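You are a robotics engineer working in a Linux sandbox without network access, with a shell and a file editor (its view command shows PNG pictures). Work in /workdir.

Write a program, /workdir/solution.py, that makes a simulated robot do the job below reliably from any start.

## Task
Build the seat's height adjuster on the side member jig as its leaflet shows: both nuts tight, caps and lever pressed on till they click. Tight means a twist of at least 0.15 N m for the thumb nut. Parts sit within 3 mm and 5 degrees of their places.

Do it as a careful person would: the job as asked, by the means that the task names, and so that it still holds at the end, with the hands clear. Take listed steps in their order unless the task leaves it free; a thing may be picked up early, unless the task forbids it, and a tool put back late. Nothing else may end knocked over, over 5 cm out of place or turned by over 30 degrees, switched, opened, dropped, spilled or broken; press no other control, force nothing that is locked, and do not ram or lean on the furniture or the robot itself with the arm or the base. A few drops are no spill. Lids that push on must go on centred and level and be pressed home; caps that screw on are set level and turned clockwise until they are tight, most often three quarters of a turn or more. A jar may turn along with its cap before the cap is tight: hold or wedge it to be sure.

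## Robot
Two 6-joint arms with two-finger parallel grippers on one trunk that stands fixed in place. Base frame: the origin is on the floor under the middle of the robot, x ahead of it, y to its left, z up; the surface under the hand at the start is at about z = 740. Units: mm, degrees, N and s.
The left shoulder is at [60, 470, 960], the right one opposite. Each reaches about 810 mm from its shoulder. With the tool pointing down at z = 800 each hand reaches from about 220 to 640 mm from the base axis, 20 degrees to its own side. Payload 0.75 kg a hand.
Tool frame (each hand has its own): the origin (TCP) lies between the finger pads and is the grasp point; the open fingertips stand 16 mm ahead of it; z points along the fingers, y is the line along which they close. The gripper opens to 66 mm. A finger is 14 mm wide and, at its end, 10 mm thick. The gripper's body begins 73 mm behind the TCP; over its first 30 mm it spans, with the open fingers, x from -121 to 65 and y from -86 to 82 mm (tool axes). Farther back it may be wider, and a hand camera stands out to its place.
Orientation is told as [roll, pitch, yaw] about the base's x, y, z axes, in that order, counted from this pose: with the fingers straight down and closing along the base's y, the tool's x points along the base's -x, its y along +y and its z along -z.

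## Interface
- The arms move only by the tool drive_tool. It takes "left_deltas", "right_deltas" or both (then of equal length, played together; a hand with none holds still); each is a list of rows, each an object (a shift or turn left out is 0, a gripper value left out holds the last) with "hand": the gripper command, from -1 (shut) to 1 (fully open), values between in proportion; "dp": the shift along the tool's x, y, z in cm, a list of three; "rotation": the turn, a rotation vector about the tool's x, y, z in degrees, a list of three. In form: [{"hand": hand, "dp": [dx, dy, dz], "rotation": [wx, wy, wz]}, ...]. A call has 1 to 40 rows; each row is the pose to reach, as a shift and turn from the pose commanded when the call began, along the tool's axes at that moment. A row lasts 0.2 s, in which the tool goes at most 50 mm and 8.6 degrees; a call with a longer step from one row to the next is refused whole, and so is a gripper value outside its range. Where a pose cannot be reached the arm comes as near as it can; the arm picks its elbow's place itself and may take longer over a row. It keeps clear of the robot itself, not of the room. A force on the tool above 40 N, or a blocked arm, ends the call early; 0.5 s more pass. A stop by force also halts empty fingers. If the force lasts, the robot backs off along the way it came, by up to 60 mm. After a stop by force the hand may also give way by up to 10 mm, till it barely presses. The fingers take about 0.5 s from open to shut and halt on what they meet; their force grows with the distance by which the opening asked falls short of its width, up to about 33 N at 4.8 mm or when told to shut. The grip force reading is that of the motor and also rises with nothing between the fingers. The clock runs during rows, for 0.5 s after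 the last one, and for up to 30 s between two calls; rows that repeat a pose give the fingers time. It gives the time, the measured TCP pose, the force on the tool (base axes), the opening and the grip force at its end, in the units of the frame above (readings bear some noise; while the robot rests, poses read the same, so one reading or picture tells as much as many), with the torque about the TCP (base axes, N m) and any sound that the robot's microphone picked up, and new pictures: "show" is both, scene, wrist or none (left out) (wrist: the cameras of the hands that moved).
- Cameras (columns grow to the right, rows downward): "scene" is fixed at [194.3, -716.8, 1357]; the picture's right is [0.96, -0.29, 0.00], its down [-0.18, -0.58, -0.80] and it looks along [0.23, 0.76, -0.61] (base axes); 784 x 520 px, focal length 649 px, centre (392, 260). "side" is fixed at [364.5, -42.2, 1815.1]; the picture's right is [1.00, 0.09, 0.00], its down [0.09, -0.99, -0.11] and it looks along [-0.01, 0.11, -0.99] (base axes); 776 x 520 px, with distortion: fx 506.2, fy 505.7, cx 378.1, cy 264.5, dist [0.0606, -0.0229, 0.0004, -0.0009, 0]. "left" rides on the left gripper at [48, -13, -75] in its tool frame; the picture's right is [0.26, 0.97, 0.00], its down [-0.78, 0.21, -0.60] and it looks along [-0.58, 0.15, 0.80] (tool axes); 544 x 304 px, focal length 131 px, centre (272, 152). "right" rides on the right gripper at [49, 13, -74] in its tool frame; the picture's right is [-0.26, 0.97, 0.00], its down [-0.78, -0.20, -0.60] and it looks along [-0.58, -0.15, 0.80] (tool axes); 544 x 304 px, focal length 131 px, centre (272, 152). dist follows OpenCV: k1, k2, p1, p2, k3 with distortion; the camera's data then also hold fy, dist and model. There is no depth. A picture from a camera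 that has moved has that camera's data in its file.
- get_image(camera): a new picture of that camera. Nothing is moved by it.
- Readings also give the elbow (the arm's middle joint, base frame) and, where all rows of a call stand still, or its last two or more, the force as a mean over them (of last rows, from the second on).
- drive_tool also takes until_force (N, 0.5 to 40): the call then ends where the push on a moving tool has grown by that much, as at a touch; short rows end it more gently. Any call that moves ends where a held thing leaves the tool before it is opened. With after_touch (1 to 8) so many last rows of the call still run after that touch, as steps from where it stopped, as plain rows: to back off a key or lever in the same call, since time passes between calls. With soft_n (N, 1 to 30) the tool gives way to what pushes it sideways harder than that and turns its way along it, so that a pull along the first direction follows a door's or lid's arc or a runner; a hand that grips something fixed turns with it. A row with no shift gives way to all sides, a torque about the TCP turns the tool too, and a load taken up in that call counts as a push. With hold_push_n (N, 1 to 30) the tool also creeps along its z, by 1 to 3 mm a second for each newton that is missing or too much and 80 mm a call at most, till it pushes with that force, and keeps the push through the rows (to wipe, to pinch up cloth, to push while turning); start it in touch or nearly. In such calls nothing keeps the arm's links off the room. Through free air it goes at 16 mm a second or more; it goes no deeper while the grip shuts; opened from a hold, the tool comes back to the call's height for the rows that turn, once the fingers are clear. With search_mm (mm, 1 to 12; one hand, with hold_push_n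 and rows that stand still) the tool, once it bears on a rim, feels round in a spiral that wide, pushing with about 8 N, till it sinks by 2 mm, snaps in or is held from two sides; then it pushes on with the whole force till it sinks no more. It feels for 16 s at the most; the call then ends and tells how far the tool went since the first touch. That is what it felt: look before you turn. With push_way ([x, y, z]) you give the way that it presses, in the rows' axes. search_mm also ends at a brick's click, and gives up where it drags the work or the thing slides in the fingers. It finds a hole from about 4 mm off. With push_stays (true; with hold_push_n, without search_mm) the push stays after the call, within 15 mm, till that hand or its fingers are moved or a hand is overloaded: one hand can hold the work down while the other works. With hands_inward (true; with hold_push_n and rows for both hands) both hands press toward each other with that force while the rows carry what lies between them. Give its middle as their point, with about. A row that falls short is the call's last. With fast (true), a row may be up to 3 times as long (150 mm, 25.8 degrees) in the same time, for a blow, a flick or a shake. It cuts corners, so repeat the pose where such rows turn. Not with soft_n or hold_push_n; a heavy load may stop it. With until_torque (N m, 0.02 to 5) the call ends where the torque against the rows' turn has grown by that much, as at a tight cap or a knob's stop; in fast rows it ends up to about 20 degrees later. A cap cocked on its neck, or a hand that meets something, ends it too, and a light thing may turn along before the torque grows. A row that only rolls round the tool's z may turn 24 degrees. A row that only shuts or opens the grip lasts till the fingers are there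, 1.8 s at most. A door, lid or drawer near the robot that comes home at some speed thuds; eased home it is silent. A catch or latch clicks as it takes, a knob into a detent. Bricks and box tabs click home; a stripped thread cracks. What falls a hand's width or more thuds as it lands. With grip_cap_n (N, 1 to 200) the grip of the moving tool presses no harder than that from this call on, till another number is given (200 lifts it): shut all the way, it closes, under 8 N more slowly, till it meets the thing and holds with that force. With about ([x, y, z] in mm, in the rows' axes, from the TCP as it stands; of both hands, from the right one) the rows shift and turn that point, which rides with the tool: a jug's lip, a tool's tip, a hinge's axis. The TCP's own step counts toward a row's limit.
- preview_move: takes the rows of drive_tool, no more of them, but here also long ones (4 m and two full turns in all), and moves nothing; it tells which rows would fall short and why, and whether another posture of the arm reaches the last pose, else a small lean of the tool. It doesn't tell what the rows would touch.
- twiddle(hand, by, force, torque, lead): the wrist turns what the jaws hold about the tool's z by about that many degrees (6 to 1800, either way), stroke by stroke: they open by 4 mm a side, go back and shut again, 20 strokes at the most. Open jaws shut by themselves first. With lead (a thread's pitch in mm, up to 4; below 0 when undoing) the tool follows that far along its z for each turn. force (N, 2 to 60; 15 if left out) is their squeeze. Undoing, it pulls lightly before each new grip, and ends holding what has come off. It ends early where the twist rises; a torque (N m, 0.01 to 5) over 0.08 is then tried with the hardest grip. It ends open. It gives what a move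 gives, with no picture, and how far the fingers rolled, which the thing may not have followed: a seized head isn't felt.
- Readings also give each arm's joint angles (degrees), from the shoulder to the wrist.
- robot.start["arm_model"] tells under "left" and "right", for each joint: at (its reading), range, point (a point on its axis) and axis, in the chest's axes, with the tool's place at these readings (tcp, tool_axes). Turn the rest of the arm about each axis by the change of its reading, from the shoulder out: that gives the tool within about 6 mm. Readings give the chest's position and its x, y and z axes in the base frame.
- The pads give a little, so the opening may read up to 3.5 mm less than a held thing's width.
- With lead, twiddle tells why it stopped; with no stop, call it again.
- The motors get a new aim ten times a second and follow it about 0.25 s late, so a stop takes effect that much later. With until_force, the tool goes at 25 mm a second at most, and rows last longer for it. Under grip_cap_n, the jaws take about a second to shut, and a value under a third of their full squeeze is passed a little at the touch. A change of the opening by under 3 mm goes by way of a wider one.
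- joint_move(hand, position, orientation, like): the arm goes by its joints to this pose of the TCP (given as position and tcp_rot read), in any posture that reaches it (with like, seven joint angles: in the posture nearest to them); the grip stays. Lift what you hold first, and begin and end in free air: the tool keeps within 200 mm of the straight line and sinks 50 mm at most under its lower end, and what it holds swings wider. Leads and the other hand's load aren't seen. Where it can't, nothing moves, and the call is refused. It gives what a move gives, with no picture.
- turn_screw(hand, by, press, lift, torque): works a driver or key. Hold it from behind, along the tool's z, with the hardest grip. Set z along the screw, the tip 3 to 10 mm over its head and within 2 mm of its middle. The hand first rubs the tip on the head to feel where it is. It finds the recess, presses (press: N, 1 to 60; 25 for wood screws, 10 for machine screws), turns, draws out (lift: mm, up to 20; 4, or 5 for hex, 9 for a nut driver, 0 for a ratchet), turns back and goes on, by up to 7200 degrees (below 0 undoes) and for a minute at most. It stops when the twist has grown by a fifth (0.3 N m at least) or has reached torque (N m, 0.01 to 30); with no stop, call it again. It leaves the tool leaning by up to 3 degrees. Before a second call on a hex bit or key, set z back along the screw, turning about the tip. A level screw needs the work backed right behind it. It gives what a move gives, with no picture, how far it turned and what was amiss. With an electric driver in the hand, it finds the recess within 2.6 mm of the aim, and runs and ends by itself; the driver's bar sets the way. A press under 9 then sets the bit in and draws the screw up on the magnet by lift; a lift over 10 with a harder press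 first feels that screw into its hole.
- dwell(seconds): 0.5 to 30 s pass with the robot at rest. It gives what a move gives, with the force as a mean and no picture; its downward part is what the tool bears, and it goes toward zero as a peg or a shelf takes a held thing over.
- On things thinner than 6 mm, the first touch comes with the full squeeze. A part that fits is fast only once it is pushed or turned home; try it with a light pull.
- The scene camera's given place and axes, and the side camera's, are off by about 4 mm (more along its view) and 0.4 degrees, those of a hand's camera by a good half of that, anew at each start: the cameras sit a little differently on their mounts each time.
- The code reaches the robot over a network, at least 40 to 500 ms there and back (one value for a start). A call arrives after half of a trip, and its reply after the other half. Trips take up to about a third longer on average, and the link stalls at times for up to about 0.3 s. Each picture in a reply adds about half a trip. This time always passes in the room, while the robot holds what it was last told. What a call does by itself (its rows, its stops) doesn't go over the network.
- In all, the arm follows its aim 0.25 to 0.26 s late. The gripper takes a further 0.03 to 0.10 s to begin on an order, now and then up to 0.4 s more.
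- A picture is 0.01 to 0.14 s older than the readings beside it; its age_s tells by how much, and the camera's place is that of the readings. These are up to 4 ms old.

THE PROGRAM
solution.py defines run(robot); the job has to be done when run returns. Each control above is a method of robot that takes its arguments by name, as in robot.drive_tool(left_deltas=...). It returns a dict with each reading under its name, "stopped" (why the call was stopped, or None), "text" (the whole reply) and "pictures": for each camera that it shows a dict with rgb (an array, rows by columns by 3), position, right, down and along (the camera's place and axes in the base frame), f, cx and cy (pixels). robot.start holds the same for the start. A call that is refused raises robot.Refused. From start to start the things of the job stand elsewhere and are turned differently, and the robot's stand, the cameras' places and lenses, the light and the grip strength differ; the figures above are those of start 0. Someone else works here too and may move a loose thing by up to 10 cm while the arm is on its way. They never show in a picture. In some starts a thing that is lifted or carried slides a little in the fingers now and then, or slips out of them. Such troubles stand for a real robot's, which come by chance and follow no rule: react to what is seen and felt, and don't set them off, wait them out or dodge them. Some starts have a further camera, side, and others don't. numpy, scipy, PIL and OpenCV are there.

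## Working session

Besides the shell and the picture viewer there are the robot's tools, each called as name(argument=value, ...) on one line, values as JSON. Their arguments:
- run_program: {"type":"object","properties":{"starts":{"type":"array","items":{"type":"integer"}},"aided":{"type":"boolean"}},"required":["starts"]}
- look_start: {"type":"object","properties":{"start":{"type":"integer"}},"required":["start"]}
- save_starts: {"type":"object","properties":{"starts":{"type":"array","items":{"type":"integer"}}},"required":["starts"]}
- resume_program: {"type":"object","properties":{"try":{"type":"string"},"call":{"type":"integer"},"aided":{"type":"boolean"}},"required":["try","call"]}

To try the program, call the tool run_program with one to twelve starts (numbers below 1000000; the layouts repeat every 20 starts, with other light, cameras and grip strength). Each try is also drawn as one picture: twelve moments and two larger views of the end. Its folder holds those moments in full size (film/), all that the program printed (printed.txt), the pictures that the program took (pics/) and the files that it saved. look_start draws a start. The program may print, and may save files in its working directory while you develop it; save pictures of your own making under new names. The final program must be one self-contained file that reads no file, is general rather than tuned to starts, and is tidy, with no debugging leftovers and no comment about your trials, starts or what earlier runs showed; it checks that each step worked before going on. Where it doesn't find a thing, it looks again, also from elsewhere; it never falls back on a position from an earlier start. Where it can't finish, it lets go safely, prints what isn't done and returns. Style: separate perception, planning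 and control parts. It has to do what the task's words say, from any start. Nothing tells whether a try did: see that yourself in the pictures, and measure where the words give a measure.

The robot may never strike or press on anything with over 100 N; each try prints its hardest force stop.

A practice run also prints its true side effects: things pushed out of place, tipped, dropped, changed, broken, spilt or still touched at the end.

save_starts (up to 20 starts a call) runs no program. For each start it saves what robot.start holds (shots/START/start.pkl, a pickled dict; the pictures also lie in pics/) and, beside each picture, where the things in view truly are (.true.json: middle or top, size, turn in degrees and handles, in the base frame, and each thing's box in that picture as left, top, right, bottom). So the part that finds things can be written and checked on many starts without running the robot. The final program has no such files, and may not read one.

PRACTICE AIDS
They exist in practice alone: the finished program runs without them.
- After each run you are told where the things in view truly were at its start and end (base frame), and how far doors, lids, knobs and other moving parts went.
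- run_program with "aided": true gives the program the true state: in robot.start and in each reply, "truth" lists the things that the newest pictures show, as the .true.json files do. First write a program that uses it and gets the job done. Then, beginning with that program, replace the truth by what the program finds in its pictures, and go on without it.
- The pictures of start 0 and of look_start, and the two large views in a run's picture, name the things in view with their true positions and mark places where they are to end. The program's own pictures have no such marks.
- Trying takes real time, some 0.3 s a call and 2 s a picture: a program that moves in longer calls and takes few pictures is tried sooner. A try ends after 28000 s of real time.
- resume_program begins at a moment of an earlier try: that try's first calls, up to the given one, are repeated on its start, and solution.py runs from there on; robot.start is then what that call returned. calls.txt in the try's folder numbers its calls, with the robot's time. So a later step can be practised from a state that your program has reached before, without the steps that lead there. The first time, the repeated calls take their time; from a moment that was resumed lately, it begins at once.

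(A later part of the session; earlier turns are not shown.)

```bash
cd /workdir && cat src/s0_common.py src/s1_shapes.py
```

```text
"""Builds the seat height adjuster on the side member jig, as its leaflet shows.

Perception  finds the jig and the parts in the hand cameras' pictures, and calibrates the
            arms against the jig.
Planning    chooses the hand, the grasp and the way for each part.
Control     moves the soft arms and works the grippers.
The job     takes the leaflet's steps in their order and checks each one.

Lengths are in mm and angles in radians. A pose is a 4 x 4 matrix; a twist is a shift followed
by a rotation vector.
"""
from contextlib import suppress
from copy import copy
from dataclasses import dataclass, field, replace
from functools import cached_property
from itertools import product

import cv2
import numpy as np
from scipy.spatial.transform import Rotation

DEG = np.pi / 180
SIDES = ("left", "right")
TABLE_Z = 740.0
TOOL_DOWN = np.diag([-1.0, 1.0, -1.0])


class Trouble(Exception):
    """A step did not work as planned."""


class Hopeless(Trouble):
    """A step cannot be done, however often it is tried."""


# ======================================================================================
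# Geometry
# ======================================================================================

def turn(vector):
    return cv2.Rodrigues(np.asarray(vector, float))[0]


def pose(position=(0, 0, 0), axes=np.eye(3)):
    matrix = np.eye(4)
    matrix[:3, :3], matrix[:3, 3] = axes, position
    return matrix


def level_pose(x, y, z, yaw=0.0):
    return pose((x, y, z), turn((0, 0, yaw)))


def inverse(matrix):
    return pose(-matrix[:3, :3].T @ matrix[:3, 3], matrix[:3, :3].T)


def carry(matrix, points):
    return np.asarray(points, float) @ matrix[:3, :3].T + matrix[:3, 3]


def raised(matrix, height):
    return pose((0, 0, height)) @ matrix


def twisted(matrix, twist):
    """The pose after a twist along its own axes."""
    return matrix @ pose(twist[:3], turn(twist[3:]))


def twist_between(first, second):
    step = inverse(first) @ second
    return np.r_[step[:3, 3], Rotation.from_matrix(step[:3, :3]).as_rotvec()]


def adjoint(matrix):
    """Maps twists from the frame of a pose to the frame that the pose is given in."""
    axes = matrix[:3, :3]
    return np.block([[axes, np.cross(matrix[:3, 3], axes.T).T], [np.zeros((3, 3)), axes]])


def yaw_of(matrix):
    return np.arctan2(matrix[1, 0], matrix[0, 0])


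def wrapped(angle):
    return (angle + np.pi) % (2 * np.pi) - np.pi


def unit(vectors):
    return vectors / (np.linalg.norm(vectors, axis=-1, keepdims=True) + 1e-12)


def spread(shift, angle):
    """Covariance of a twist from its standard deviations in mm and degrees."""
    return np.diag(np.r_[np.ones(3) * shift, np.ones(3) * np.asarray(angle) * DEG] ** 2)


def read_pose(reply, side):
    axes = Rotation.from_euler("xyz", reply[side + "_tcp_rot"], degrees=True).as_matrix()
    return pose(reply[side + "_position"], axes @ TOOL_DOWN)


class Kinematics:
    """An arm with a ball wrist. Joints: waist, shoulder, elbow, forearm, pitch, roll."""

    def __init__(self, start, side):
        model = start["arm_model"][side]
        points = np.array(model["point"]) + np.round(start["chest position"])
        self.shoulder = points[1]
        self.upper_arm = np.linalg.norm(points[3] - points[1])
        self.forearm = np.linalg.norm(points[5] - points[3])
        self.longest_span = self.upper_arm + self.forearm
        self.hand = np.linalg.norm(np.subtract(model["tcp"], model["point"][5]))

    def frames(self, joints):
        """The tool's pose, and the twist that each joint gives, in the base frame."""
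        axes, point, twists = np.eye(3), self.shoulder, []
        lengths = (0, self.upper_arm, self.forearm, 0, self.hand, 0)
        for angle, axis, length in zip(joints, (2, 1, 1, 2, 1, 2), lengths):
            twists.append((point, axes[:, axis]))
            axes = axes @ turn(np.eye(3)[axis] * angle)
            point = point + length * axes[:, 2]
        points, directions = np.swapaxes(twists, 0, 1)
        return pose(point, axes), np.vstack([np.cross(points, directions).T, directions.T])

    def tool(self, joints):
        return self.frames(joints)[0]

    def wrist(self, tools):
        """From the shoulder to the wrist."""
        return tools[..., :3, 3] - self.hand * tools[..., :3, 2] - self.shoulder

    def joints(self, tools):
        """The elbow-up posture for poses; beyond its reach the arm is stretched toward them."""
        wrist = self.wrist(tools)
        x, y, z = np.moveaxis(wrist, -1, 0)
        a, b, span = self.upper_arm, self.forearm, np.linalg.norm(wrist, axis=-1)
        waist, slope = np.arctan2(y, x), np.arctan2(np.hypot(x, y), z)
        upper = slope - np.arccos(np.minimum(1, (a * a + span * span - b * b) / (2 * a * span)))
        lower = slope + np.arccos(np.minimum(1, (b * b + span * span - a * a) / (2 * b * span)))
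        forward, left, up = np.moveaxis(tools[..., :3, :3], (-2, -1), (0, 1))
        outward = np.cos(waist) * forward + np.sin(waist) * left
        aside = np.cos(waist) * left - np.sin(waist) * forward
        across = np.cos(lower) * outward - np.sin(lower) * up
        along = np.sin(lower) * outward + np.cos(lower) * up
        return np.stack([waist, upper, lower - upper, np.arctan2(aside[2], across[2]),
                         np.arccos(np.clip(along[2], -1, 1)), np.arctan2(along[1], -along[0])], -1)

    def leverage(self, joints):
        """The wrist's distance ahead of the shoulder and of the elbow, in half metres."""
        outer = self.forearm * np.sin(joints[..., 1] + joints[..., 2])
        return np.stack([outer + self.upper_arm * np.sin(joints[..., 1]), outer], -1) / 500


# ======================================================================================
# Perception: shapes of the jig, the parts and the fingers
# ======================================================================================

def disc(x, y, radius, first=0, last=360):
    angles = np.linspace(first, last, 48, endpoint=last - first < 360) * DEG
    return np.c_[x + radius * np.cos(angles), y + radius * np.sin(angles)]


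def box(x0, x1, y0, y1):
    return np.array([(x0, y0), (x1, y0), (x1, y1), (x0, y1)], float)


def hull(*outlines):
    return cv2.convexHull(np.vstack(outlines).astype(np.float32))[:, 0].astype(float)


def along_outline(outline, spacing):
    """Evenly spaced points on a closed outline, and its direction at each."""
    sides = np.roll(outline, -1, axis=0) - outline
    ends = np.r_[0, np.cumsum(np.linalg.norm(sides, axis=1))]
    count = max(8, int(ends[-1] / spacing))
    places = (np.arange(count) + 0.5) * ends[-1] / count
    index = np.searchsorted(ends, places) - 1
    directions = unit(sides[index])
    return outline[index] + directions * (places - ends[index])[:, None], directions


class Shape:
    """Flat-topped layers on a common foot: a height map, and points on the edges to look for.

    A layer is (outline, top, edges); a later one replaces the earlier ones where it lies.
    edges names the ends of its wall that show in a picture: "rim", "foot" or both. The walls
    may begin at an overhang, above a narrower foot that does not show.
    """
    CELL = 0.25
    stance = pose()

    def __init__(self, layers, spacing=2.0, overhang=0.0):
        outlines = np.vstack([layer[0] for layer in layers])
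        self.corner = outlines.min(0) - 2
        size = np.ceil((outlines.max(0) + 2 - self.corner) / self.CELL).astype(int)
        self.heights = np.zeros(size[::-1], np.float32)
        for outline, top, _ in layers:
            cells = np.round((outline - self.corner) / self.CELL * 16).astype(np.int32)
            cv2.fillPoly(self.heights, [cells], float(top), shift=4)
        self.core = cv2.erode(self.heights, np.ones((5, 5)))
        self.top = float(self.heights.max())
        points, directions = [], []
        for outline, _, edges in layers:
            places, ways = along_outline(np.asarray(outline, float), spacing)
            beside = [self.height_at(places + step * ways[:, ::-1] * (1, -1))
                      for step in (-0.4, 0.4)]
            low, high = np.sort(beside, axis=0)
            wall = high > low + 0.1
            for name, level in (("rim", high), ("foot", np.maximum(low, overhang))):
                if name in edges:
                    points.append(np.c_[places, level][wall])
                    directions.append(np.c_[ways, 0 * level][wall])
        self.points, self.directions = np.vstack(points), np.vstack(directions)
        self.showing = len(self.points)
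        self.outlines = [np.asarray(outline, float) for outline, top, _ in layers if top > 0]
        self.middle = (outlines.min(0) + outlines.max(0)) / 2
        self.radius = np.linalg.norm(outlines - self.middle, axis=1).max()

    def height_at(self, places, heights=None):
        cells = np.round((places[..., :2] - self.corner) / self.CELL).astype(int)
        rows, columns = self.heights.shape
        heights = self.heights if heights is None else heights
        return heights[cells[..., 1].clip(0, rows - 1), cells[..., 0].clip(0, columns - 1)]

    def hides(self, points, eye):
        """Which points lie behind the shape as seen from the eye, all in the shape's frame."""
        levels = np.arange(0.5, self.top, 1.0)
        share = (levels - points[:, 2:]) / np.maximum(eye[2] - points[:, 2:], 1)
        places = points[:, None] + share[..., None] * (eye - points)[:, None]
        return ((self.height_at(places, self.core) > levels) & (share > 0)).any(1)


class ToppledNut(Shape):
    """A thumb nut that is heeled over toward x.

    Of its points those on its outline show, and those on its top face where that is in sight.
    """
    DRUMS = ((7.5, 0.2, 3.8), (10.6, 3.8, 15.7))    # radius, foot and top of collar and head

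    def __init__(self, heel):
        super().__init__([(box(-8, 9, -10.6, 10.6), 21.4, "rim")])
        self.stance = pose((0, 0, 10.7), turn((0, heel, 0))) @ pose((0, 0, -8))
        ring = np.insert(disc(0, 0, 1), 2, 0, axis=1)
        points, directions = [4.1 * ring[::3] + (0, 0, 15.7)], [np.cross((0, 0, 1), ring[::3])]
        for radius, foot, top in self.DRUMS:
            for z in (foot, *np.arange(foot + 1, top, 1.4), top):
                points.append(radius * ring + (0, 0, z))
                directions.append(np.cross((0, 0, 1), ring) if z in (foot, top)
                                  else 0 * ring + (0, 0, 1))
        self.points, self.showing = carry(self.stance, np.vstack(points)), 90
        self.directions = np.vstack(directions) @ self.stance[:3, :3].T

    def hides(self, points, eye):
        points = carry(inverse(self.stance), points)
        rays = carry(inverse(self.stance), eye) - points
        nearest = -(points * rays)[:, :2].sum(1) / (rays[:, :2] ** 2).sum(1)
        inside = np.zeros(len(points), bool)
        for radius, foot, top in self.DRUMS:
            ends = (np.array([[foot + 0.03], [top - 0.03]]) - points[:, 2]) / (rays[:, 2] + 1e-9)
            passing = points + rays * np.clip(nearest, *np.sort(ends, axis=0))[:, None]
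            inside |= np.linalg.norm(passing[:, :2], axis=1) < radius - 0.03
        return inside & ~((points[:, 2] > 15.6) & (unit(rays)[:, 2] > 0.3))


# The jig's frame: origin on the table under its middle, x away from the rail, y to the front pivot.
BASE_TOP = 10.0
MEMBER_TOP = BASE_TOP + 16
LINK_TOP = MEMBER_TOP + 8.3
PIN_TOP = MEMBER_TOP + 20
RATCHET_TOP = MEMBER_TOP + 29.8
STUD_TOP = MEMBER_TOP + 40
REAR_PIN, FRONT_PIN = (30, -85), (30, 115)
REAR_RAIL_PIN, FRONT_RAIL_PIN = (-65, -115), (-65, 85)
STUDS = ((66, -6), (-6, -6))
MEMBER_OUTLINE = np.array([
    (8.7, 145.9), (4.3, 60.5), (-23.7, 20.4), (-23.7, -41.3), (-2.2, -71.0), (-2.0, -129.7),
    (61.2, -129.6), (83.7, -60.4), (83.7, 30.8), (66.0, 70.4), (57.5, 146.1)])


def jig_shape():
    layers = [(box(-89.5, 89.5, -149.6, 149.6), BASE_TOP, "rim"),
              (box(-79.8, -50.3, -145.1, 139.9), MEMBER_TOP - 0.4, "rim"),
              (MEMBER_OUTLINE, MEMBER_TOP - 0.2, "rim"),
              (disc(35.8, 61.9, 10.9), BASE_TOP, "rim"),
              (disc(45.9, -112.1, 5.9), BASE_TOP, "rim")]
    layers += [(disc(x, y, 4.7), BASE_TOP + 0.55, "rim") for x in (-32, 82) for y in (-140, 140)]
    layers += [(box(-69, -61, y - 2.5, y + 2.5), MEMBER_TOP - 0.2, "rim")
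               for y in range(-85, 48, 11)]
    for pin in (REAR_RAIL_PIN, FRONT_RAIL_PIN):
        layers += [(disc(*pin, 11.7), MEMBER_TOP + 2, "rim"), (disc(*pin, 8), MEMBER_TOP + 9, "")]
    for pin in (REAR_PIN, FRONT_PIN, REAR_RAIL_PIN, FRONT_RAIL_PIN):
        layers += [(disc(*pin, 5), PIN_TOP - 2, ""), (disc(*pin, 3.3), PIN_TOP, "rim")]
    for stud in STUDS:
        layers += [(disc(*stud, 4), STUD_TOP - 1, ""), (disc(*stud, 2.9), STUD_TOP, "rim")]
    return Shape(layers, spacing=3.5)


JIG = jig_shape()
BOTH = "rim foot"
LINK_EYES = ((-49.8, 0, 0), (49.8, 0, 0))


def link_shape(*extras):
    """A bar with an eye at either end; the origin lies midway."""
    layers = [(box(-49.8, 49.8, -10.9, 10.9), 6, BOTH), *extras]
    for radius, top, edges in ((15.85, 6, BOTH), (8.6, 0, "rim")):
        layers += [(disc(x, 0, radius), top, edges) for x in (-49.8, 49.8)]
    return Shape(layers)


def ratchet_shape():
    layers = [(disc(0, 0, 26.7), 29.8, BOTH)]
    layers += [(hull(disc(0, 6, 10.6), disc(x, 12, 10.6)), 29.8, "rim") for x in (-36, 36)]
    layers += [(disc(x, 12, 4.65), 0, "rim") for x in (-36, 36)]
    return Shape(layers + [(box(-3.8, 3.8, -5.6, 5.6), 40.7, "rim")], overhang=11.7)


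def lever_shape():
    handle = hull(*[disc(x, y, 9) for x in (74, 119) for y in (-4.7, 4.7)])
    return Shape([(box(0, 70, -9.5, 9.5), 10, BOTH), (handle, 9.5, BOTH),
                  (disc(0, 0, 18.8), 16, BOTH), (disc(0, 0, 13.3), 11, "rim"),
                  (box(-6.9, 6.9, -4.9, 4.9), 0, "rim")])


def round_shape(*steps, overhang=0.0):
    return Shape([(disc(0, 0, radius), top, edges) for radius, top, edges in steps], 1.5, overhang)


def link_grips(*places):
    return tuple((x, 0, height, yaw, 22) for x in places for height in (-1.5, 1) for yaw in (0, 180))


def sector_grips(radius, width):
    x, y = disc(-49.8, 0, radius, -107.5, -107.5)[0]
    return tuple((x, y, height, yaw, width) for height in (-1.5, 1) for yaw in (72.5, -107.5))


def yellow(plan):
    return (plan.blue < -0.1) & (plan.red > 0.03) & (plan.red < 0.6)


def grey(plan):
    return ~plan.table & (plan.blue > 0.05) & (plan.red < 0.35)


@dataclass(eq=False)
class Kind:
    """A kind of part. Its frame lies at its foot."""
    name: str
    count: int
    shape: Shape
    colour: object          # picks its cells from a Plan
    grips: tuple            # (x, y, height of the fingertips, degrees of the hand's yaw, width)
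    period: float = 0.0     # the turn after which it looks the same; 0 if it is round
    bulk: float = 7.0       # the height at which its outline shows best
    stored: float = 0.0     # how far above the table it is laid out
    balance: tuple = (0, 0)  # where its weight acts
    holes: tuple = ((0, 0, 0),)
    pushes: tuple = ()      # like grips: where the fingertips press it home
    sag: float = 0.0        # how far its weight may draw the arm down
    spares: tuple = ()      # grips off its balance, for when there is no room for the others
    tugs: tuple = ()        # grips that would not bear it, but serve to slide it within reach
    slides: tuple = ()      # the steps by which it can slide and stay on its pad's two ribs
    righted: object = None  # for a toppled part: the kind that tipping it back about y makes of it
    tipping: float = 90 * DEG   # and by how much

    @property
    def large(self):
        """Whether it can lie askew across other things, rather than topple."""
        return self.shape.radius > 30

    @cached_property
    def spins(self):
        """The turns about its upright axis that leave it looking the same."""
        return np.array([level_pose(0, 0, 0, yaw) for yaw in
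                         np.arange(0, 2 * np.pi - 0.01, self.period or 15 * DEG)])


BUSH = Kind("pivot bush", 2,
            round_shape((12, 2.3, "rim"), (8, 9, BOTH), (7, 10, ""), (5.25, 0, "rim")),
            lambda plan: (abs(plan.blue) < 0.08) & (plan.red > 0.08) & (plan.red < 0.35),
            ((0, 0, 3.7, 0, 16),), bulk=3)
CAP = Kind("retaining cap", 4, round_shape((11.8, 12.5, BOTH), (10, 14, "rim")),
           lambda plan: (plan.red > 0.45) & (plan.blue > -0.35), ((0, 0, 4.0, 0, 24),),
           pushes=((0, 0, 14, 0, 0),))
NUT = Kind("thumb nut", 2, round_shape((10.6, 16, BOTH), (4.1, 0, "rim"), overhang=4),
           lambda plan: yellow(plan) | (~plan.table & (plan.shade > 0.25) & (plan.blue < 0.05)),
           ((0, 0, 5.0, 0, 21.5),), bulk=8)
HUB_CAP = Kind("hub cap", 1, round_shape((12.8, 12.3, BOTH), (11, 14, "rim")),
               lambda plan: grey(plan) & (plan.shade > -0.35), ((0, 0, 6.5, 0, 26),),
               pushes=((0, 0, 14, 0, 0),))
FRONT_LINK = Kind("front link", 1, link_shape(), lambda plan: grey(plan) & (plan.shade < -0.5),
                  link_grips(-12, 0, 12), spares=link_grips(-24, 24),
                  period=np.pi, bulk=4, stored=12, holes=LINK_EYES)
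TOOTHED_LINK = Kind(
    "toothed link", 1,
    link_shape((hull(disc(-49.8, 0, 15.6), disc(-49.8, 0, 49.5, -131, -84)), 6, BOTH),
               (np.vstack([(-49.8, 0), disc(-49.8, 0, 52, -131, -84)]), 6, "")),
    yellow, link_grips(-20, -10), spares=link_grips(0, 12, 24), tugs=sector_grips(21, 35.5),
    slides=(level_pose(-13, -27, 0, 20 * DEG), level_pose(-8, -19, 0, 14 * DEG),
            level_pose(0, -38, 0), level_pose(0, -28, 0)),
    period=2 * np.pi, bulk=4, stored=12, balance=(-22, -8), holes=LINK_EYES)
RATCHET = Kind("ratchet unit", 1, ratchet_shape(), grey,
               tuple((0, 0, 31, k * 90, (12, 8)[k % 2]) for k in range(4))
               + tuple((0, 0, 17, yaw + half, 53) for yaw in range(-30, 31, 15)
                       for half in (0, 180)),
               period=2 * np.pi, bulk=24, holes=((-36, 12, 0), (36, 12, 0)), sag=9)
LEVER = Kind("height lever", 1, lever_shape(), lambda plan: grey(plan) & (plan.shade < -0.15),
             tuple((x, 0, 2.5, yaw, 19) for x in (38, 50) for yaw in (0, 180))
             + tuple((0, 0, 5, yaw, 37.6) for yaw in (-30, 30, 150, 210)),
             spares=tuple((92, 0, 2.5, yaw, 27.4) for yaw in (0, 180)),
             period=2 * np.pi, balance=(50, 0),
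             pushes=tuple((0, 0, 16, yaw, 29) for yaw in range(0, 360, 15)))
KINDS = (BUSH, CAP, NUT, HUB_CAP, FRONT_LINK, TOOTHED_LINK, RATCHET, LEVER)
LYING_NUT = replace(NUT, shape=ToppledNut(90 * DEG), period=2 * np.pi, righted=NUT,
                    grips=tuple((-1, 0, 3.5, yaw, 16 if yaw % 180 else 21.5)
                                for yaw in (0, 180, 90, 270)))
HEELED_NUT = replace(LYING_NUT, shape=ToppledNut(52 * DEG), tipping=52 * DEG,
                     grips=tuple((0, 0, 4.5, yaw, 21.5) for yaw in (0, 180)))
UPTURNED_NUT = replace(NUT, shape=round_shape((10.6, 12, BOTH), (7.5, 16, ""), (4.1, 0, "rim")),
                       righted=LYING_NUT, grips=tuple((-2, 0, 1.5, yaw, 21.5) for yaw in (0, 180)))

# What a nut that is taken for one kind may turn out to be: seen from above, and from aslant.
FROM_ABOVE = {kind: (kind if kind is UPTURNED_NUT else NUT, HEELED_NUT, LYING_NUT)
              for kind in (NUT, UPTURNED_NUT, HEELED_NUT, LYING_NUT)}
FROM_ASLANT = dict.fromkeys((NUT, UPTURNED_NUT), (NUT, UPTURNED_NUT))

FINGERTIP_Z = 17.5
PINCH = np.array([1, 0, FINGERTIP_Z])
CAMERA_PLACE = {"left": (47.65, -12.6, -74.25), "right": (47.65, 12.6, -74.25)}


class Fingers:
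    """The fingers at one opening, in the tool's frame: their outline's edges, and their bulk."""

    def __init__(self, gap):
        face = gap / 2 + 0.16
        tip, heel = (7.78, face, FINGERTIP_Z), (-1.82, face, FINGERTIP_Z)
        back = (7.78, face + 2.33, FINGERTIP_Z)
        lines = ((tip, heel, 5, 0.8), (heel, (-18.09, face + 4.33, -30), 16, 0.8),
                 (back, (15.64, face + 17.81, -20), 12, 0.55))
        points = np.vstack([np.add(a, np.subtract(b, a) * np.linspace(1 / n, end, n)[:, None])
                            for a, b, n, end in lines])
        ways = np.vstack([np.tile(unit(np.subtract(b, a)), (n, 1)) for a, b, n, _ in lines])
        self.points = np.vstack([points, points * (1, -1, 1)])
        self.directions = np.vstack([ways, ways * (1, -1, 1)])
        blade = np.array([tip, heel, back, (-29, face + 7, -60), (20, face + 4, -40),
                          (20, face + 27, -42), (-29, face + 28, -60)])
        drum = np.array([(x, face + y, z) for y in (4, 42) for x, z in
                         ((28, -47), (23, -38), (5, -37), (-45, -70), (28, -66))])
        self.hulls = [hull * (1, sign, 1) for hull in (blade, drum) for sign in (1, -1)]
```

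```bash
cd /workdir && cat src/s2_vision.py
```

```text
# ======================================================================================
# Perception: pictures, and fitting shapes to them
# ======================================================================================

@dataclass
class Fit:
    """A shape's pose in a camera's frame, and what the picture's edges say of it."""
    pose: np.ndarray
    seen: int = 0
    agreement: float = 0.0
    information: np.ndarray = field(default_factory=lambda: np.zeros((6, 6)))
    pull: np.ndarray = field(default_factory=lambda: np.zeros(6))


class View:
    """A hand camera's picture, with the joints that were read beside it."""
    EDGE_NOISE = 0.6

    def __init__(self, picture, side, joints, gap):
        self.rgb, self.side, self.joints, self.gap = picture["rgb"], side, joints, gap
        self.focal = picture["f"]
        self.centre = np.array([picture["cx"], picture["cy"]]) - 0.5
        red, green, blue = np.moveaxis(self.rgb.astype(np.float32), 2, 0)
        self.channels = np.dstack([0.3 * red + 0.59 * green + 0.11 * blue,
                                   0.7 * (red - green), 0.5 * (blue - green)])
        self.covered = np.zeros(self.rgb.shape[:2], np.uint8)
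        self.camera = None

    @cached_property
    def colours(self):
        """Logarithms relative to the green table's: shade, and tints toward red and blue."""
        red, green, blue = np.moveaxis(np.log(self.rgb.astype(np.float32) + 4), 2, 0)
        colours = np.dstack([green, red - green, blue - green])
        samples = colours[::3, ::3][(self.covered[::3, ::3] == 0) & (green[::3, ::3] > 4)]
        greenness = -samples[:, 1] - samples[:, 2]
        table = (greenness > 0.18) & (greenness < 0.5) & (samples[:, 1] < 0.08)
        return colours - np.median(samples[table] if table.any() else samples, axis=0)

    @cached_property
    def brass(self):
        """This view with only the outlines of yellow things, without their glints."""
        yellowness = np.clip(-self.colours[..., 2], 0.15, 0.45).astype(np.float32)
        yellowness = cv2.morphologyEx(yellowness, cv2.MORPH_CLOSE, np.ones((3, 3)))
        view = copy(self)
        view.channels = np.dstack([133 * cv2.GaussianBlur(yellowness, (0, 0), 0.7)] * 3)
        return view

    def colours_at(self, pixels):
        return cv2.remap(self.colours, *np.moveaxis(pixels.astype(np.float32), 2, 0), cv2.INTER_LINEAR)

    def pixels(self, points):
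        return self.focal * points[..., :2] / np.maximum(points[..., 2:], 3) + self.centre

    def cover_fingers(self, mount):
        for hull in Fingers(self.gap).hulls:
            corners = np.round(self.pixels(carry(inverse(mount), hull))).astype(np.int32)
            cv2.fillConvexPoly(self.covered, cv2.convexHull(corners), 1)
        self.covered = cv2.dilate(self.covered, np.ones((5, 5)))

    def shows(self, points):
        """Which points of the camera's frame lie in the picture and beside the fingers."""
        size = np.array(self.covered.shape[::-1])
        places = np.round(self.pixels(points)).astype(int)
        inside = (points[..., 2] > 10) & ((places > 2) & (places < size - 3)).all(-1)
        places = places.clip(0, size - 1)
        return inside & (self.covered[places[..., 1], places[..., 0]] == 0)

    def nearest_edges(self, places, normals, reach):
        """The way along each normal to the likeliest edge, and whether there is one."""
        steps = np.arange(-reach - 1, reach + 1.01, 0.5)
        profile = 0
        for aside in (-1, 0, 1):
            line = (places + aside * normals[:, ::-1] * (-1, 1))[:, None]
            line = (line + normals[:, None] * steps[:, None]).astype(np.float32)
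            profile = profile + cv2.remap(self.channels, line[..., 0], line[..., 1],
                                          cv2.INTER_CUBIC, borderMode=cv2.BORDER_REPLICATE) / 3
        slope = np.linalg.norm(profile[:, 2:] - profile[:, :-2], axis=2)
        before, here, after, steps = slope[:, :-2], slope[:, 1:-1], slope[:, 2:], steps[2:-2]
        score = np.minimum(here, 40) ** 0.7 * np.exp(-0.5 * (steps / (0.6 * reach)) ** 2)
        score *= (here >= after) & (here > before) & (here > 4)
        best = (np.arange(len(places)), score.argmax(1))
        bend = np.minimum(before[best] - 2 * here[best] + after[best], -1e-6)
        return steps[best[1]] + 0.25 * (before[best] - after[best]) / bend, score[best] > 0

    def visible(self, shape, at, others=()):
        if isinstance(shape, Fingers):
            return np.ones(len(shape.points), bool)
        keep = self.shows(points := carry(at, shape.points))
        for other, other_at in [(shape, at), *others]:
            back = inverse(other_at)
            keep[keep] = ~other.hides(carry(back, points[keep]), back[:3, 3])
        return keep

    def fit(self, shape, expected, covariance, reaches=(4, 3, 2, 1.5), others=(), first=None):
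        """Moves a shape from its expected pose onto the edges; others may hide it."""
        at, prior = expected if first is None else first, np.linalg.inv(covariance)
        for reach in reaches:
            keep = self.visible(shape, at, others)
            if keep.sum() < 8:
                return Fit(expected)
            points = shape.points[keep]
            places = self.pixels(carry(at, points))
            ways = unit(self.pixels(carry(at, points + 0.1 * shape.directions[keep])) - places)
            normals = ways[:, ::-1] * (1, -1)
            distances, found = self.nearest_edges(places, normals, reach)
            goals = (places * normals).sum(1) + distances
            for softness in (0.6, 0.35, 0.25, 0.25):
                seen = carry(at, points)
                flat = seen[:, :2] / seen[:, 2:]
                misses = goals - ((self.focal * flat + self.centre) * normals).sum(1)
                slopes = np.c_[normals, -(flat * normals).sum(1)] * self.focal / seen[:, 2:]
                slopes = slopes @ at[:3, :3]
                slopes = np.c_[slopes, np.cross(points, slopes)]
                weights = found / (self.EDGE_NOISE * (1 + (misses / (softness * reach)) ** 2)) ** 2
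                information = slopes.T @ (slopes * weights[:, None])
                pull = slopes.T @ (weights * misses)
                step = np.linalg.solve(information + prior,
                                       pull - prior @ twist_between(expected, at))
                at = twisted(at, step)
        agreement = (found & (abs(misses) < 0.7)).mean()
        return Fit(at, len(points), agreement, information, pull - information @ step)


class Calibration:
    """How the arms and their cameras truly stand, and where the jig is, from all views so far.

    For each arm: six joint offsets, the sag of shoulder and elbow, and the twist of the camera
    on its mount. For the jig: x, y, z and yaw.
    """
    ARM_SPREAD = np.r_[np.full(6, 2 * DEG), 0.5 * DEG, 0.5 * DEG, [2.0] * 3, [0.25 * DEG] * 3]
    JIG_SPREAD = np.array([200, 200, 0.3, 10 * DEG])
    UNMODELLED = spread(0.25, 0.07)

    def __init__(self, start, kinematics):
        self.kinematics = kinematics
        self.usual = np.r_[np.zeros(28), 390, 0, TABLE_Z, 0]
        self.prior = np.diag(np.r_[self.ARM_SPREAD, self.ARM_SPREAD, self.JIG_SPREAD] ** -2.0)
        self.values, self.covariance = self.usual.copy(), np.linalg.inv(self.prior)
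        self.sightings, self.mounts = [], {}
        for side in SIDES:
            picture = start["pictures"][side]
            axes = np.transpose([picture[name] for name in ("right", "down", "along")])
            axes = Rotation.from_matrix(read_pose(start, side)[:3, :3].T @ axes).as_matrix()
            self.mounts[side] = pose(CAMERA_PLACE[side], axes)

    @staticmethod
    def span(side):
        first = 14 * SIDES.index(side)
        return slice(first, first + 14)

    @property
    def jig(self):
        return level_pose(*self.values[-4:])

    def mount(self, side):
        return twisted(self.mounts[side], self.values[self.span(side)][8:])

    def true_joints(self, side, joints):
        values = self.values[self.span(side)]
        true = joints + values[:6]
        true[..., 1:3] += values[6:8] * self.kinematics[side].leverage(joints)
        return true

    def tool(self, side, joints):
        """Where the tool truly is at these readings."""
        return self.kinematics[side].tool(self.true_joints(side, joints))

    def readings(self, side, tool):
        """The joint readings at which the tool truly has this pose."""
        wanted = joints = self.kinematics[side].joints(tool)
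        for _ in range(2):
            joints = joints + wanted - self.true_joints(side, joints)
        return joints

    def predict(self, side, joints=None):
        """The jig's pose in the camera (without joints: the tool's), and its slopes."""
        mount, slopes = self.mount(side), np.zeros((6, len(self.values)))
        arm, at = slopes[:, self.span(side)], inverse(mount)
        if joints is not None:
            kinematics, jig = self.kinematics[side], self.jig
            tool, twists = kinematics.frames(self.true_joints(side, joints))
            at = inverse(tool @ mount) @ jig
            arm[:, :6] = -adjoint(inverse(jig)) @ twists
            arm[:, 6:8] = arm[:, 1:3] * kinematics.leverage(joints)
            slopes[:3, -4:-1], slopes[5, -1] = jig[:3, :3].T, 1
        arm[:, 8:] = -adjoint(inverse(at))
        return at, slopes

    def wobble(self, side, at):
        """What the model misses in one view, as a covariance of the twist of a thing seen."""
        into = adjoint(inverse(self.mount(side) @ at))
        return into @ self.UNMODELLED @ into.T

    def expect(self, side, joints=None):
        at, slopes = self.predict(side, joints)
        return at, slopes @ self.covariance @ slopes.T + self.wobble(side, at)

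    def add(self, side, joints, fit):
        blur = np.eye(6) + fit.information @ self.wobble(side, fit.pose)
        self.sightings.append((side, joints, fit.pose, np.linalg.solve(blur, fit.information),
                               np.linalg.solve(blur, fit.pull)))
        for _ in range(3 if len(self.sightings) < 16 else 1):
            information, pull = self.prior.copy(), self.prior @ (self.usual - self.values)
            for side, joints, seen, weight, own_pull in self.sightings:
                at, slopes = self.predict(side, joints)
                miss = twist_between(at, seen)
                trust = 1 / (1 + miss @ weight @ miss / 40) if len(self.sightings) > 16 else 1
                information += trust * slopes.T @ weight @ slopes
                pull += trust * slopes.T @ (weight @ miss + own_pull)
            self.covariance = np.linalg.inv(information)
            self.values = self.values + self.covariance @ pull
```

```bash
cd /workdir && cat src/s3_find.py
```

```text
# ======================================================================================
# Perception: finding things by colour
# ======================================================================================

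class Plan:
    """A picture's colours as seen from straight above, true to scale at one height."""

    def __init__(self, view, height, area, cell):
        x0, x1, y0, y1 = area
        self.cell = cell
        x, y = np.meshgrid(np.arange(x0, x1, cell), np.arange(y0, y1, cell))
        self.places = np.dstack([x, y])
        points = np.dstack([x, y, 0 * x + height])
        rays = points - view.camera[:3, 3]
        self.slant = np.linalg.norm(rays[..., :2], axis=2) / -rays[..., 2]
        points = carry(inverse(view.camera), points)
        self.valid = view.shows(points)
        self.shade, self.red, self.blue = np.moveaxis(view.colours_at(view.pixels(points)), 2, 0)
        self.table = np.hypot(self.red, self.blue) < 0.09

    def stamp(self, outlines, yaw, radius):
        """A square mask with the turned outlines filled in."""
        half = int(radius / self.cell)
        mask = np.zeros((2 * half + 1, 2 * half + 1), np.float32)
        for outline in outlines:
            cells = outline @ turn((0, 0, yaw))[:2, :2].T / self.cell + half
            cv2.fillPoly(mask, [np.round(cells * 16).astype(np.int32)], 1.0, shift=4)
        return mask

    def grown(self, mask, margin):
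        size = 2 * round(margin / self.cell) + 1
        return cv2.dilate(mask, cv2.getStructuringElement(cv2.MORPH_ELLIPSE, (size, size)))

    def vote(self, evidence, stamp):
        """For each place of the stamp, the share of it that agrees less the share that does not."""
        signed = np.where(self.valid, 2 * evidence.astype(np.float32) - 1, 0).astype(np.float32)
        return cv2.filter2D(signed, -1, stamp / abs(stamp).sum(), borderType=cv2.BORDER_CONSTANT)


def jig_guesses(view):
    """Likely poses of the jig: a grey plate on the green table, with a dark rail."""
    plan = Plan(view, TABLE_Z + BASE_TOP, (220, 580, -420, 420), 3.0)
    guesses = []
    for yaw in np.arange(-9, 10, 3) * DEG:
        plate = plan.stamp([box(-88, 88, -148, 148)], yaw, 210)
        border = plan.stamp([box(-104, 104, -168, 168)], yaw, 210) - plate
        rail = plan.stamp([box(-78, -54, -140, 140)], yaw, 210)
        score = (plan.vote(~plan.table, plate) + plan.vote(plan.table, border)
                 + 0.5 * plan.vote(plan.shade < -0.45, rail))
        best = np.unravel_index(score.argmax(), score.shape)
        guesses.append((score[best], level_pose(*plan.places[best], TABLE_Z, yaw)))
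    return [guess for _, guess in sorted(guesses, key=lambda pair: -pair[0])]


def first_jig_fit(view, expected, covariance):
    """The best fit of the jig where the camera's place is only roughly known."""
    best = Fit(expected)
    for guess in jig_guesses(view)[:4]:
        for height in (0, -12, 12):
            first = inverse(view.camera) @ raised(guess, height)
            fit = view.fit(JIG, first, covariance, (12, 10, 8, 5, 3, 2, 1.5))
            if fit.agreement * fit.seen > best.agreement * best.seen:
                best = fit
            if best.agreement > 0.88 and best.seen > 350:
                return best
    return best


def part_guesses(view, kind, foot):
    """Poses at which a patch of a part's colour has its outline, each with a score up to 1."""
    shape, (x, y, _) = kind.shape, view.camera[:3, 3]
    area = (max(215, x - 330), min(720, x + 330), y - 330, y + 330)
    plan = Plan(view, foot + kind.bulk, area, 3.0 if kind.period else 2.0)
    evidence, outlines = kind.colour(plan), [each - shape.middle for each in shape.outlines]
    yaws, scores = np.arange(0, kind.period or 0.1, 10 * DEG), []
    for yaw in yaws:
        body = plan.stamp(outlines, yaw, shape.radius + 14)
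        border = plan.grown(body, 10) - plan.grown(body, 3)
        scores.append(plan.vote(evidence, body / body.sum() - border / border.sum()))
    around = plan.stamp([disc(0, 0, 36)], 0, 38) - plan.stamp([disc(0, 0, 22)], 0, 38)
    bare = plan.vote(plan.table, around)
    plausible = bare > -0.45 if foot == TABLE_Z else bare < 0.2 * (foot != TABLE_Z + kind.stored)
    score, guesses = np.max(scores, axis=0) * (plausible & (plan.slant < 1.8)), []
    while score.max() > 0.45 and len(guesses) < kind.count + 2:
        best = np.unravel_index(score.argmax(), score.shape)
        yaw = yaws[np.argmax([each[best] for each in scores])]
        at = level_pose(*plan.places[best], foot, yaw) @ level_pose(*-shape.middle, 0)
        guesses.append((score[best], at))
        score[np.linalg.norm(plan.places - plan.places[best], axis=2) < 20] = 0
    return guesses


@dataclass(eq=False)
class Part:
    """A part as last seen: its pose, the weight of the evidence, and the pose's covariance."""
    kind: Kind
    pose: np.ndarray
    weight: float = 1.0
    doubt: np.ndarray = field(default_factory=lambda: np.zeros((6, 6)))
    agreement: float = 0.0      # of its edges with the last view of it

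    @property
    def middle(self):
        return carry(self.pose, np.r_[self.kind.shape.middle, 0])

    def loosen(self, shift, angle):
        """Allows for its having moved by so many mm and degrees."""
        turning = np.ones(3) * angle * (1, 1, 1 if self.kind.period else 0.001)
        self.doubt = self.doubt + spread(shift, turning)

    def turn_by(self, step):
        """Moves it by a pose that is given in its own frame."""
        into = adjoint(inverse(step))
        self.pose, self.doubt = self.pose @ step, into @ self.doubt @ into.T

    def overlaps(self, other):
        return np.linalg.norm(self.middle - other.middle) < 18 or any(
            b.kind.shape.height_at(carry(inverse(b.pose) @ a.pose, a.kind.shape.points)).mean() > 1
            for a, b in ((self, other), (other, self)))

    def fit(self, view, others, reaches=(4, 3, 2, 1.5)):
        """What a view makes of it: the edges' agreement, the share in sight, pose and doubt.

        Its apparent size tells little of its distance, so that is allowed to err.
        """
        shape, into = self.kind.shape, inverse(view.camera)
        at, others = into @ self.pose, [(other, into @ place) for other, place in others]
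        sight = np.r_[at[:3, 3] @ at[:3, :3], 0, 0, 0] * (0.003 + 0.12 / shape.radius)
        total = self.doubt + np.outer(sight, sight)
        fit = (view.brass if self.kind is LYING_NUT else view).fit(shape, at, total, reaches, others)
        share = self.doubt @ np.linalg.inv(total)
        gained = total - np.linalg.inv(np.linalg.inv(total) + fit.information)
        return (fit.agreement, fit.seen / shape.showing,
                twisted(self.pose, share @ twist_between(at, fit.pose)),
                self.doubt - share @ gained @ share.T)

    def shows_bore(self, view):
        """Whether a nut's bore is darker than the face round it, where this pose puts them."""
        rings = [np.insert(np.vstack([disc(0, 0, radius) for radius in radii]), 2, 16, axis=1)
                 for radii in ((1, 2.5), (5.6, 6.6))]
        points = carry(inverse(view.camera) @ self.pose @ self.kind.shape.stance, rings)
        bore, face = view.colours_at(view.pixels(points)) @ (1, 1, 0)
        return np.percentile(face, 10) - np.percentile(bore, 90) > 0.06


def detect(view, kind, foot, others):
    """The parts of a kind that stand at one height."""
    found, eye = [], view.camera[:3, 3]
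    for score, guess in part_guesses(view, kind, foot):
        part = Part(kind, guess)
        part.loosen((4, 4, 0.6), (0.1, 0.1, 5))
        agreement, in_sight, part.pose, _ = part.fit(view, others)
        part.weight = score * agreement ** 2 * min(1, 250 / np.linalg.norm(part.middle - eye))
        if part.weight > 0.2 and in_sight > 0.35:
            found.append(part)
    return found


class Scene:
    """What lies where: the loose parts, the mounted ones, and where bare table was seen."""
    AREA, CELL = (180, 800, -720, 600), 2.0

    def __init__(self, calibration):
        self.calibration = calibration
        self.loose, self.mounted = [], []
        x0, x1, y0, y1 = self.AREA
        self.places = np.dstack(np.meshgrid(np.arange(x0, x1, self.CELL),
                                            np.arange(y0, y1, self.CELL)))
        self.table = np.zeros(self.places.shape[:2], bool)
        self.pad = self.table.copy()

    def things(self, without=None):
        return [(JIG, self.calibration.jig)] + [
            (part.kind.shape, part.pose) for part in self.loose + self.mounted if part is not without]

    def loose_of(self, kind):
        return [part for part in self.loose if part.kind.name == kind.name]

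    def local(self, at):
        """The map's cells in the frame of a level pose."""
        return (self.places - at[:2, 3]) @ at[:2, :2]

    def track(self, part, view, reaches=(4, 3, 2, 1.5)):
        """Refines a part's pose; tells whether the view shows it there."""
        part.loosen(0.3, 0.1)
        part.agreement, in_sight, at, doubt = part.fit(view, self.things(part), reaches)
        if part.agreement > 0.45 and in_sight > 0.12:
            part.pose, part.doubt = at, doubt
            return True
        return False

    def best_fit(self, kind, guesses, view, shift, angle, favour=0.0, reaches=(4, 3, 2, 1.5)):
        """The part that fits a view best near one of these poses; the first may be favoured."""
        parts = [Part(kind, guess) for guess in guesses]
        for part in parts:
            part.loosen(shift, angle)
            agreement, in_sight, part.pose, part.doubt = part.fit(view, self.things(), reaches)
            part.agreement = agreement * (in_sight > 0.12)
        return max(parts, key=lambda part: part.agreement + favour * (part is parts[0]))

    def propped(self, part, view):
        """The part as it is, or propped up askew about there if a view shows that much better."""
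        if not part.kind.large or part.agreement > 0.85:
            return part
        middle = pose(np.r_[part.kind.shape.middle, 0])
        guesses = [raised(part.pose, rise) @ middle @ pose(axes=turn((x * DEG, y * DEG, 0)))
                   @ inverse(middle) for x, y, rise in product((0, -20, 20), (0, -12, 12), (0, 9))]
        best = self.best_fit(part.kind, guesses, view, 5, 8, 0.08, (10, 8, 6, 4, 3, 2, 1.5))
        best.weight, steep = best.agreement, best.pose[2, 2] < np.cos(6 * DEG)
        note('   slope', part.kind.name, part.agreement, best.agreement, best.pose[:3, 3], best.pose[2, :2] / DEG)
        return best if best.agreement > max(0.72, part.agreement) + (0.15 if steep else 0.08) else part

    def best_posture(self, kind, at, view, postures):
        """The part that fits a view best about a pose. A nut may have toppled: its bore tells how."""
        doubt = (3, 3, 0.4), (0.1, 0.1, 10)
        if kind not in postures:
            return self.best_fit(kind, [at], view, *doubt)
        parts = [self.best_fit(each, [at @ spin], view, *doubt)
                 for each in postures[kind] for spin in NUT.spins[::2 if each.period else 24]]

        def score(part):
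            bore = 0 if part.kind is LYING_NUT else 0.2 if part.shows_bore(view) else -0.4
            return part.agreement + bore + 0.04 * (part.kind is kind)

        note('   postures', *[max(score(part) for part in parts if part.kind is each) for each in postures[kind]])
        return max(parts, key=score)

    def refit(self, part, view, postures):
        """Takes a loose part's pose afresh from a view; gives the part, or None if it isn't there."""
        self.loose.remove(part)
        part.loosen((2, 2, 0.3), (0.1, 0.1, 2))
        if part.kind.large:     # its size tells its height
            part.loosen((0, 0, 1.2), (0.6, 0.6, 0))
        there = self.track(part, view)
        if part.kind in postures and part.pose[2, 3] < TABLE_Z + PIN_TOP:
            best = self.best_posture(part.kind, part.pose, view, postures)
            if best.agreement > 0.48 and (best.kind is not part.kind or best.kind.period or not there):
                part, there = best, True
        best = self.propped(part, view)
        if not there and best is part:
            return None
        self.loose.append(best)
        return best

    def jig_as_seen(self, view, *held):
        """The jig's pose for the arm in the posture of this view."""
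        into = inverse(view.camera)
        others = self.things()[1:] + [(part.kind.shape, part.pose) for part in held]
        expected, covariance = self.calibration.expect(view.side, view.joints)
        fit = view.fit(JIG, expected, 4 * covariance,
                       others=[(shape, into @ at) for shape, at in others])
        note('   jig', fit.seen, fit.agreement, (view.camera @ fit.pose - self.calibration.jig)[:3, 3])
        return view.camera @ fit.pose if fit.agreement > 0.6 else self.calibration.jig

    def review(self, part, view):
        """Doubts a part whose edges a near view does not show; forgets it if its colour is gone too."""
        ray, (x, y, z) = part.middle - view.camera[:3, 3], part.middle
        if np.linalg.norm(ray) > 340 or np.hypot(*ray[:2]) > -1.2 * ray[2]:
            return
        trial = Part(part.kind, part.pose)
        trial.loosen((2.5, 2.5, 0.6), (0.1, 0.1, 2))
        agreement, in_sight, _, _ = trial.fit(view, self.things(part))
        if in_sight > 0.5 and agreement < 0.45:
            part.weight = min(part.weight, 0.15)
            plan = Plan(view, z + part.kind.bulk, (x - 80, x + 80, y - 80, y + 80), 2.0)
            local = (plan.places - part.pose[:2, 3]) @ part.pose[:2, :2]
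            inside = plan.valid & (part.kind.shape.height_at(local) > 0)
            note('   review', part.kind.name, agreement, (part.kind.colour(plan) & inside).sum() / inside.sum())
            if (part.kind.colour(plan) & inside).sum() < 0.5 * inside.sum():
                self.loose.remove(part)

    def update(self, view):
        """Takes in all that a view shows of the table."""
        plan = Plan(view, TABLE_Z, self.AREA, self.CELL)
        table = (plan.valid & plan.table & (plan.slant < 2.2)).astype(np.uint8)
        self.table |= cv2.morphologyEx(table, cv2.MORPH_OPEN, np.ones((3, 3))) > 0
        for part in list(self.loose):
            self.review(part, view)
        jig = [(JIG, self.calibration.jig)]
        for kind in KINDS:
            for height in {0, kind.stored}:
                for part in detect(view, kind, TABLE_Z + height, jig):
                    if not JIG.height_at(carry(inverse(self.calibration.jig), part.middle)):
                        self.admit(part)

    def comb(self, kind, view):
        """Looks harder for a part that was lost: it may have toppled, or lie on or against the jig."""
        for foot in TABLE_Z + np.array([0, BASE_TOP, MEMBER_TOP, LINK_TOP, RATCHET_TOP]):
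            for rank, (_, guess) in enumerate(part_guesses(view, kind, foot)):
                part = Part(kind, guess)
                if np.linalg.norm(guess[:3, 3] - view.camera[:3, 3]) > 260:
                    continue
                if abs(self.level_under(part) - foot) < 3:
                    part = self.best_posture(kind, guess, view, FROM_ABOVE)
                    part.weight = 0.5 * part.agreement
                if rank == 0:
                    part = self.propped(part, view)
                if part.agreement > (0.7 if foot == TABLE_Z else 0.78):
                    self.admit(part)

    def level_under(self, part):
        """How high the known things stand under a part."""
        points = (carry(part.pose, part.kind.shape.points) * 2 + part.middle) / 3
        tops = [np.where(own > 0, own + at[2, 3], TABLE_Z) for shape, at in self.things()
                for own in [shape.height_at(carry(inverse(at), points))]]
        return np.percentile(np.max(tops, axis=0), 70)

    def admit(self, new):
        """Keeps the best supported parts that can lie side by side."""
        rivals = [part for part in self.loose if part.overlaps(new)]
        if any(part.weight >= new.weight for part in rivals):
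            return
        self.loose = [part for part in self.loose if part not in rivals] + [new]
        alike = self.loose_of(new.kind)
        mounted = sum(part.kind.name == new.kind.name for part in self.mounted)
        if len(alike) + mounted > new.kind.count:
            self.loose.remove(min(alike, key=lambda part: part.weight))

    def vacate(self, part):
        """Notes what a part leaves behind when it is lifted: bare table, or its pad."""
        self.loose.remove(part)
        self.table, self.pad = self.ground([part])

    def ground(self, parts):
        """The cells of the table and of the links' pad, with those under these parts."""
        table, pad = self.table.copy(), self.pad.copy()
        for part in parts:
            local, height = self.local(part.pose), part.pose[2, 3] - TABLE_Z
            if height < 5:
                under = (part.kind.shape.height_at(local) > 0).astype(np.uint8)
                table |= cv2.dilate(under, np.ones((7, 7))) > 0
            elif part.kind.stored and height < part.kind.stored + 5:
                pad |= (abs(local) < (105, 68)).all(2)
        return table, pad
```

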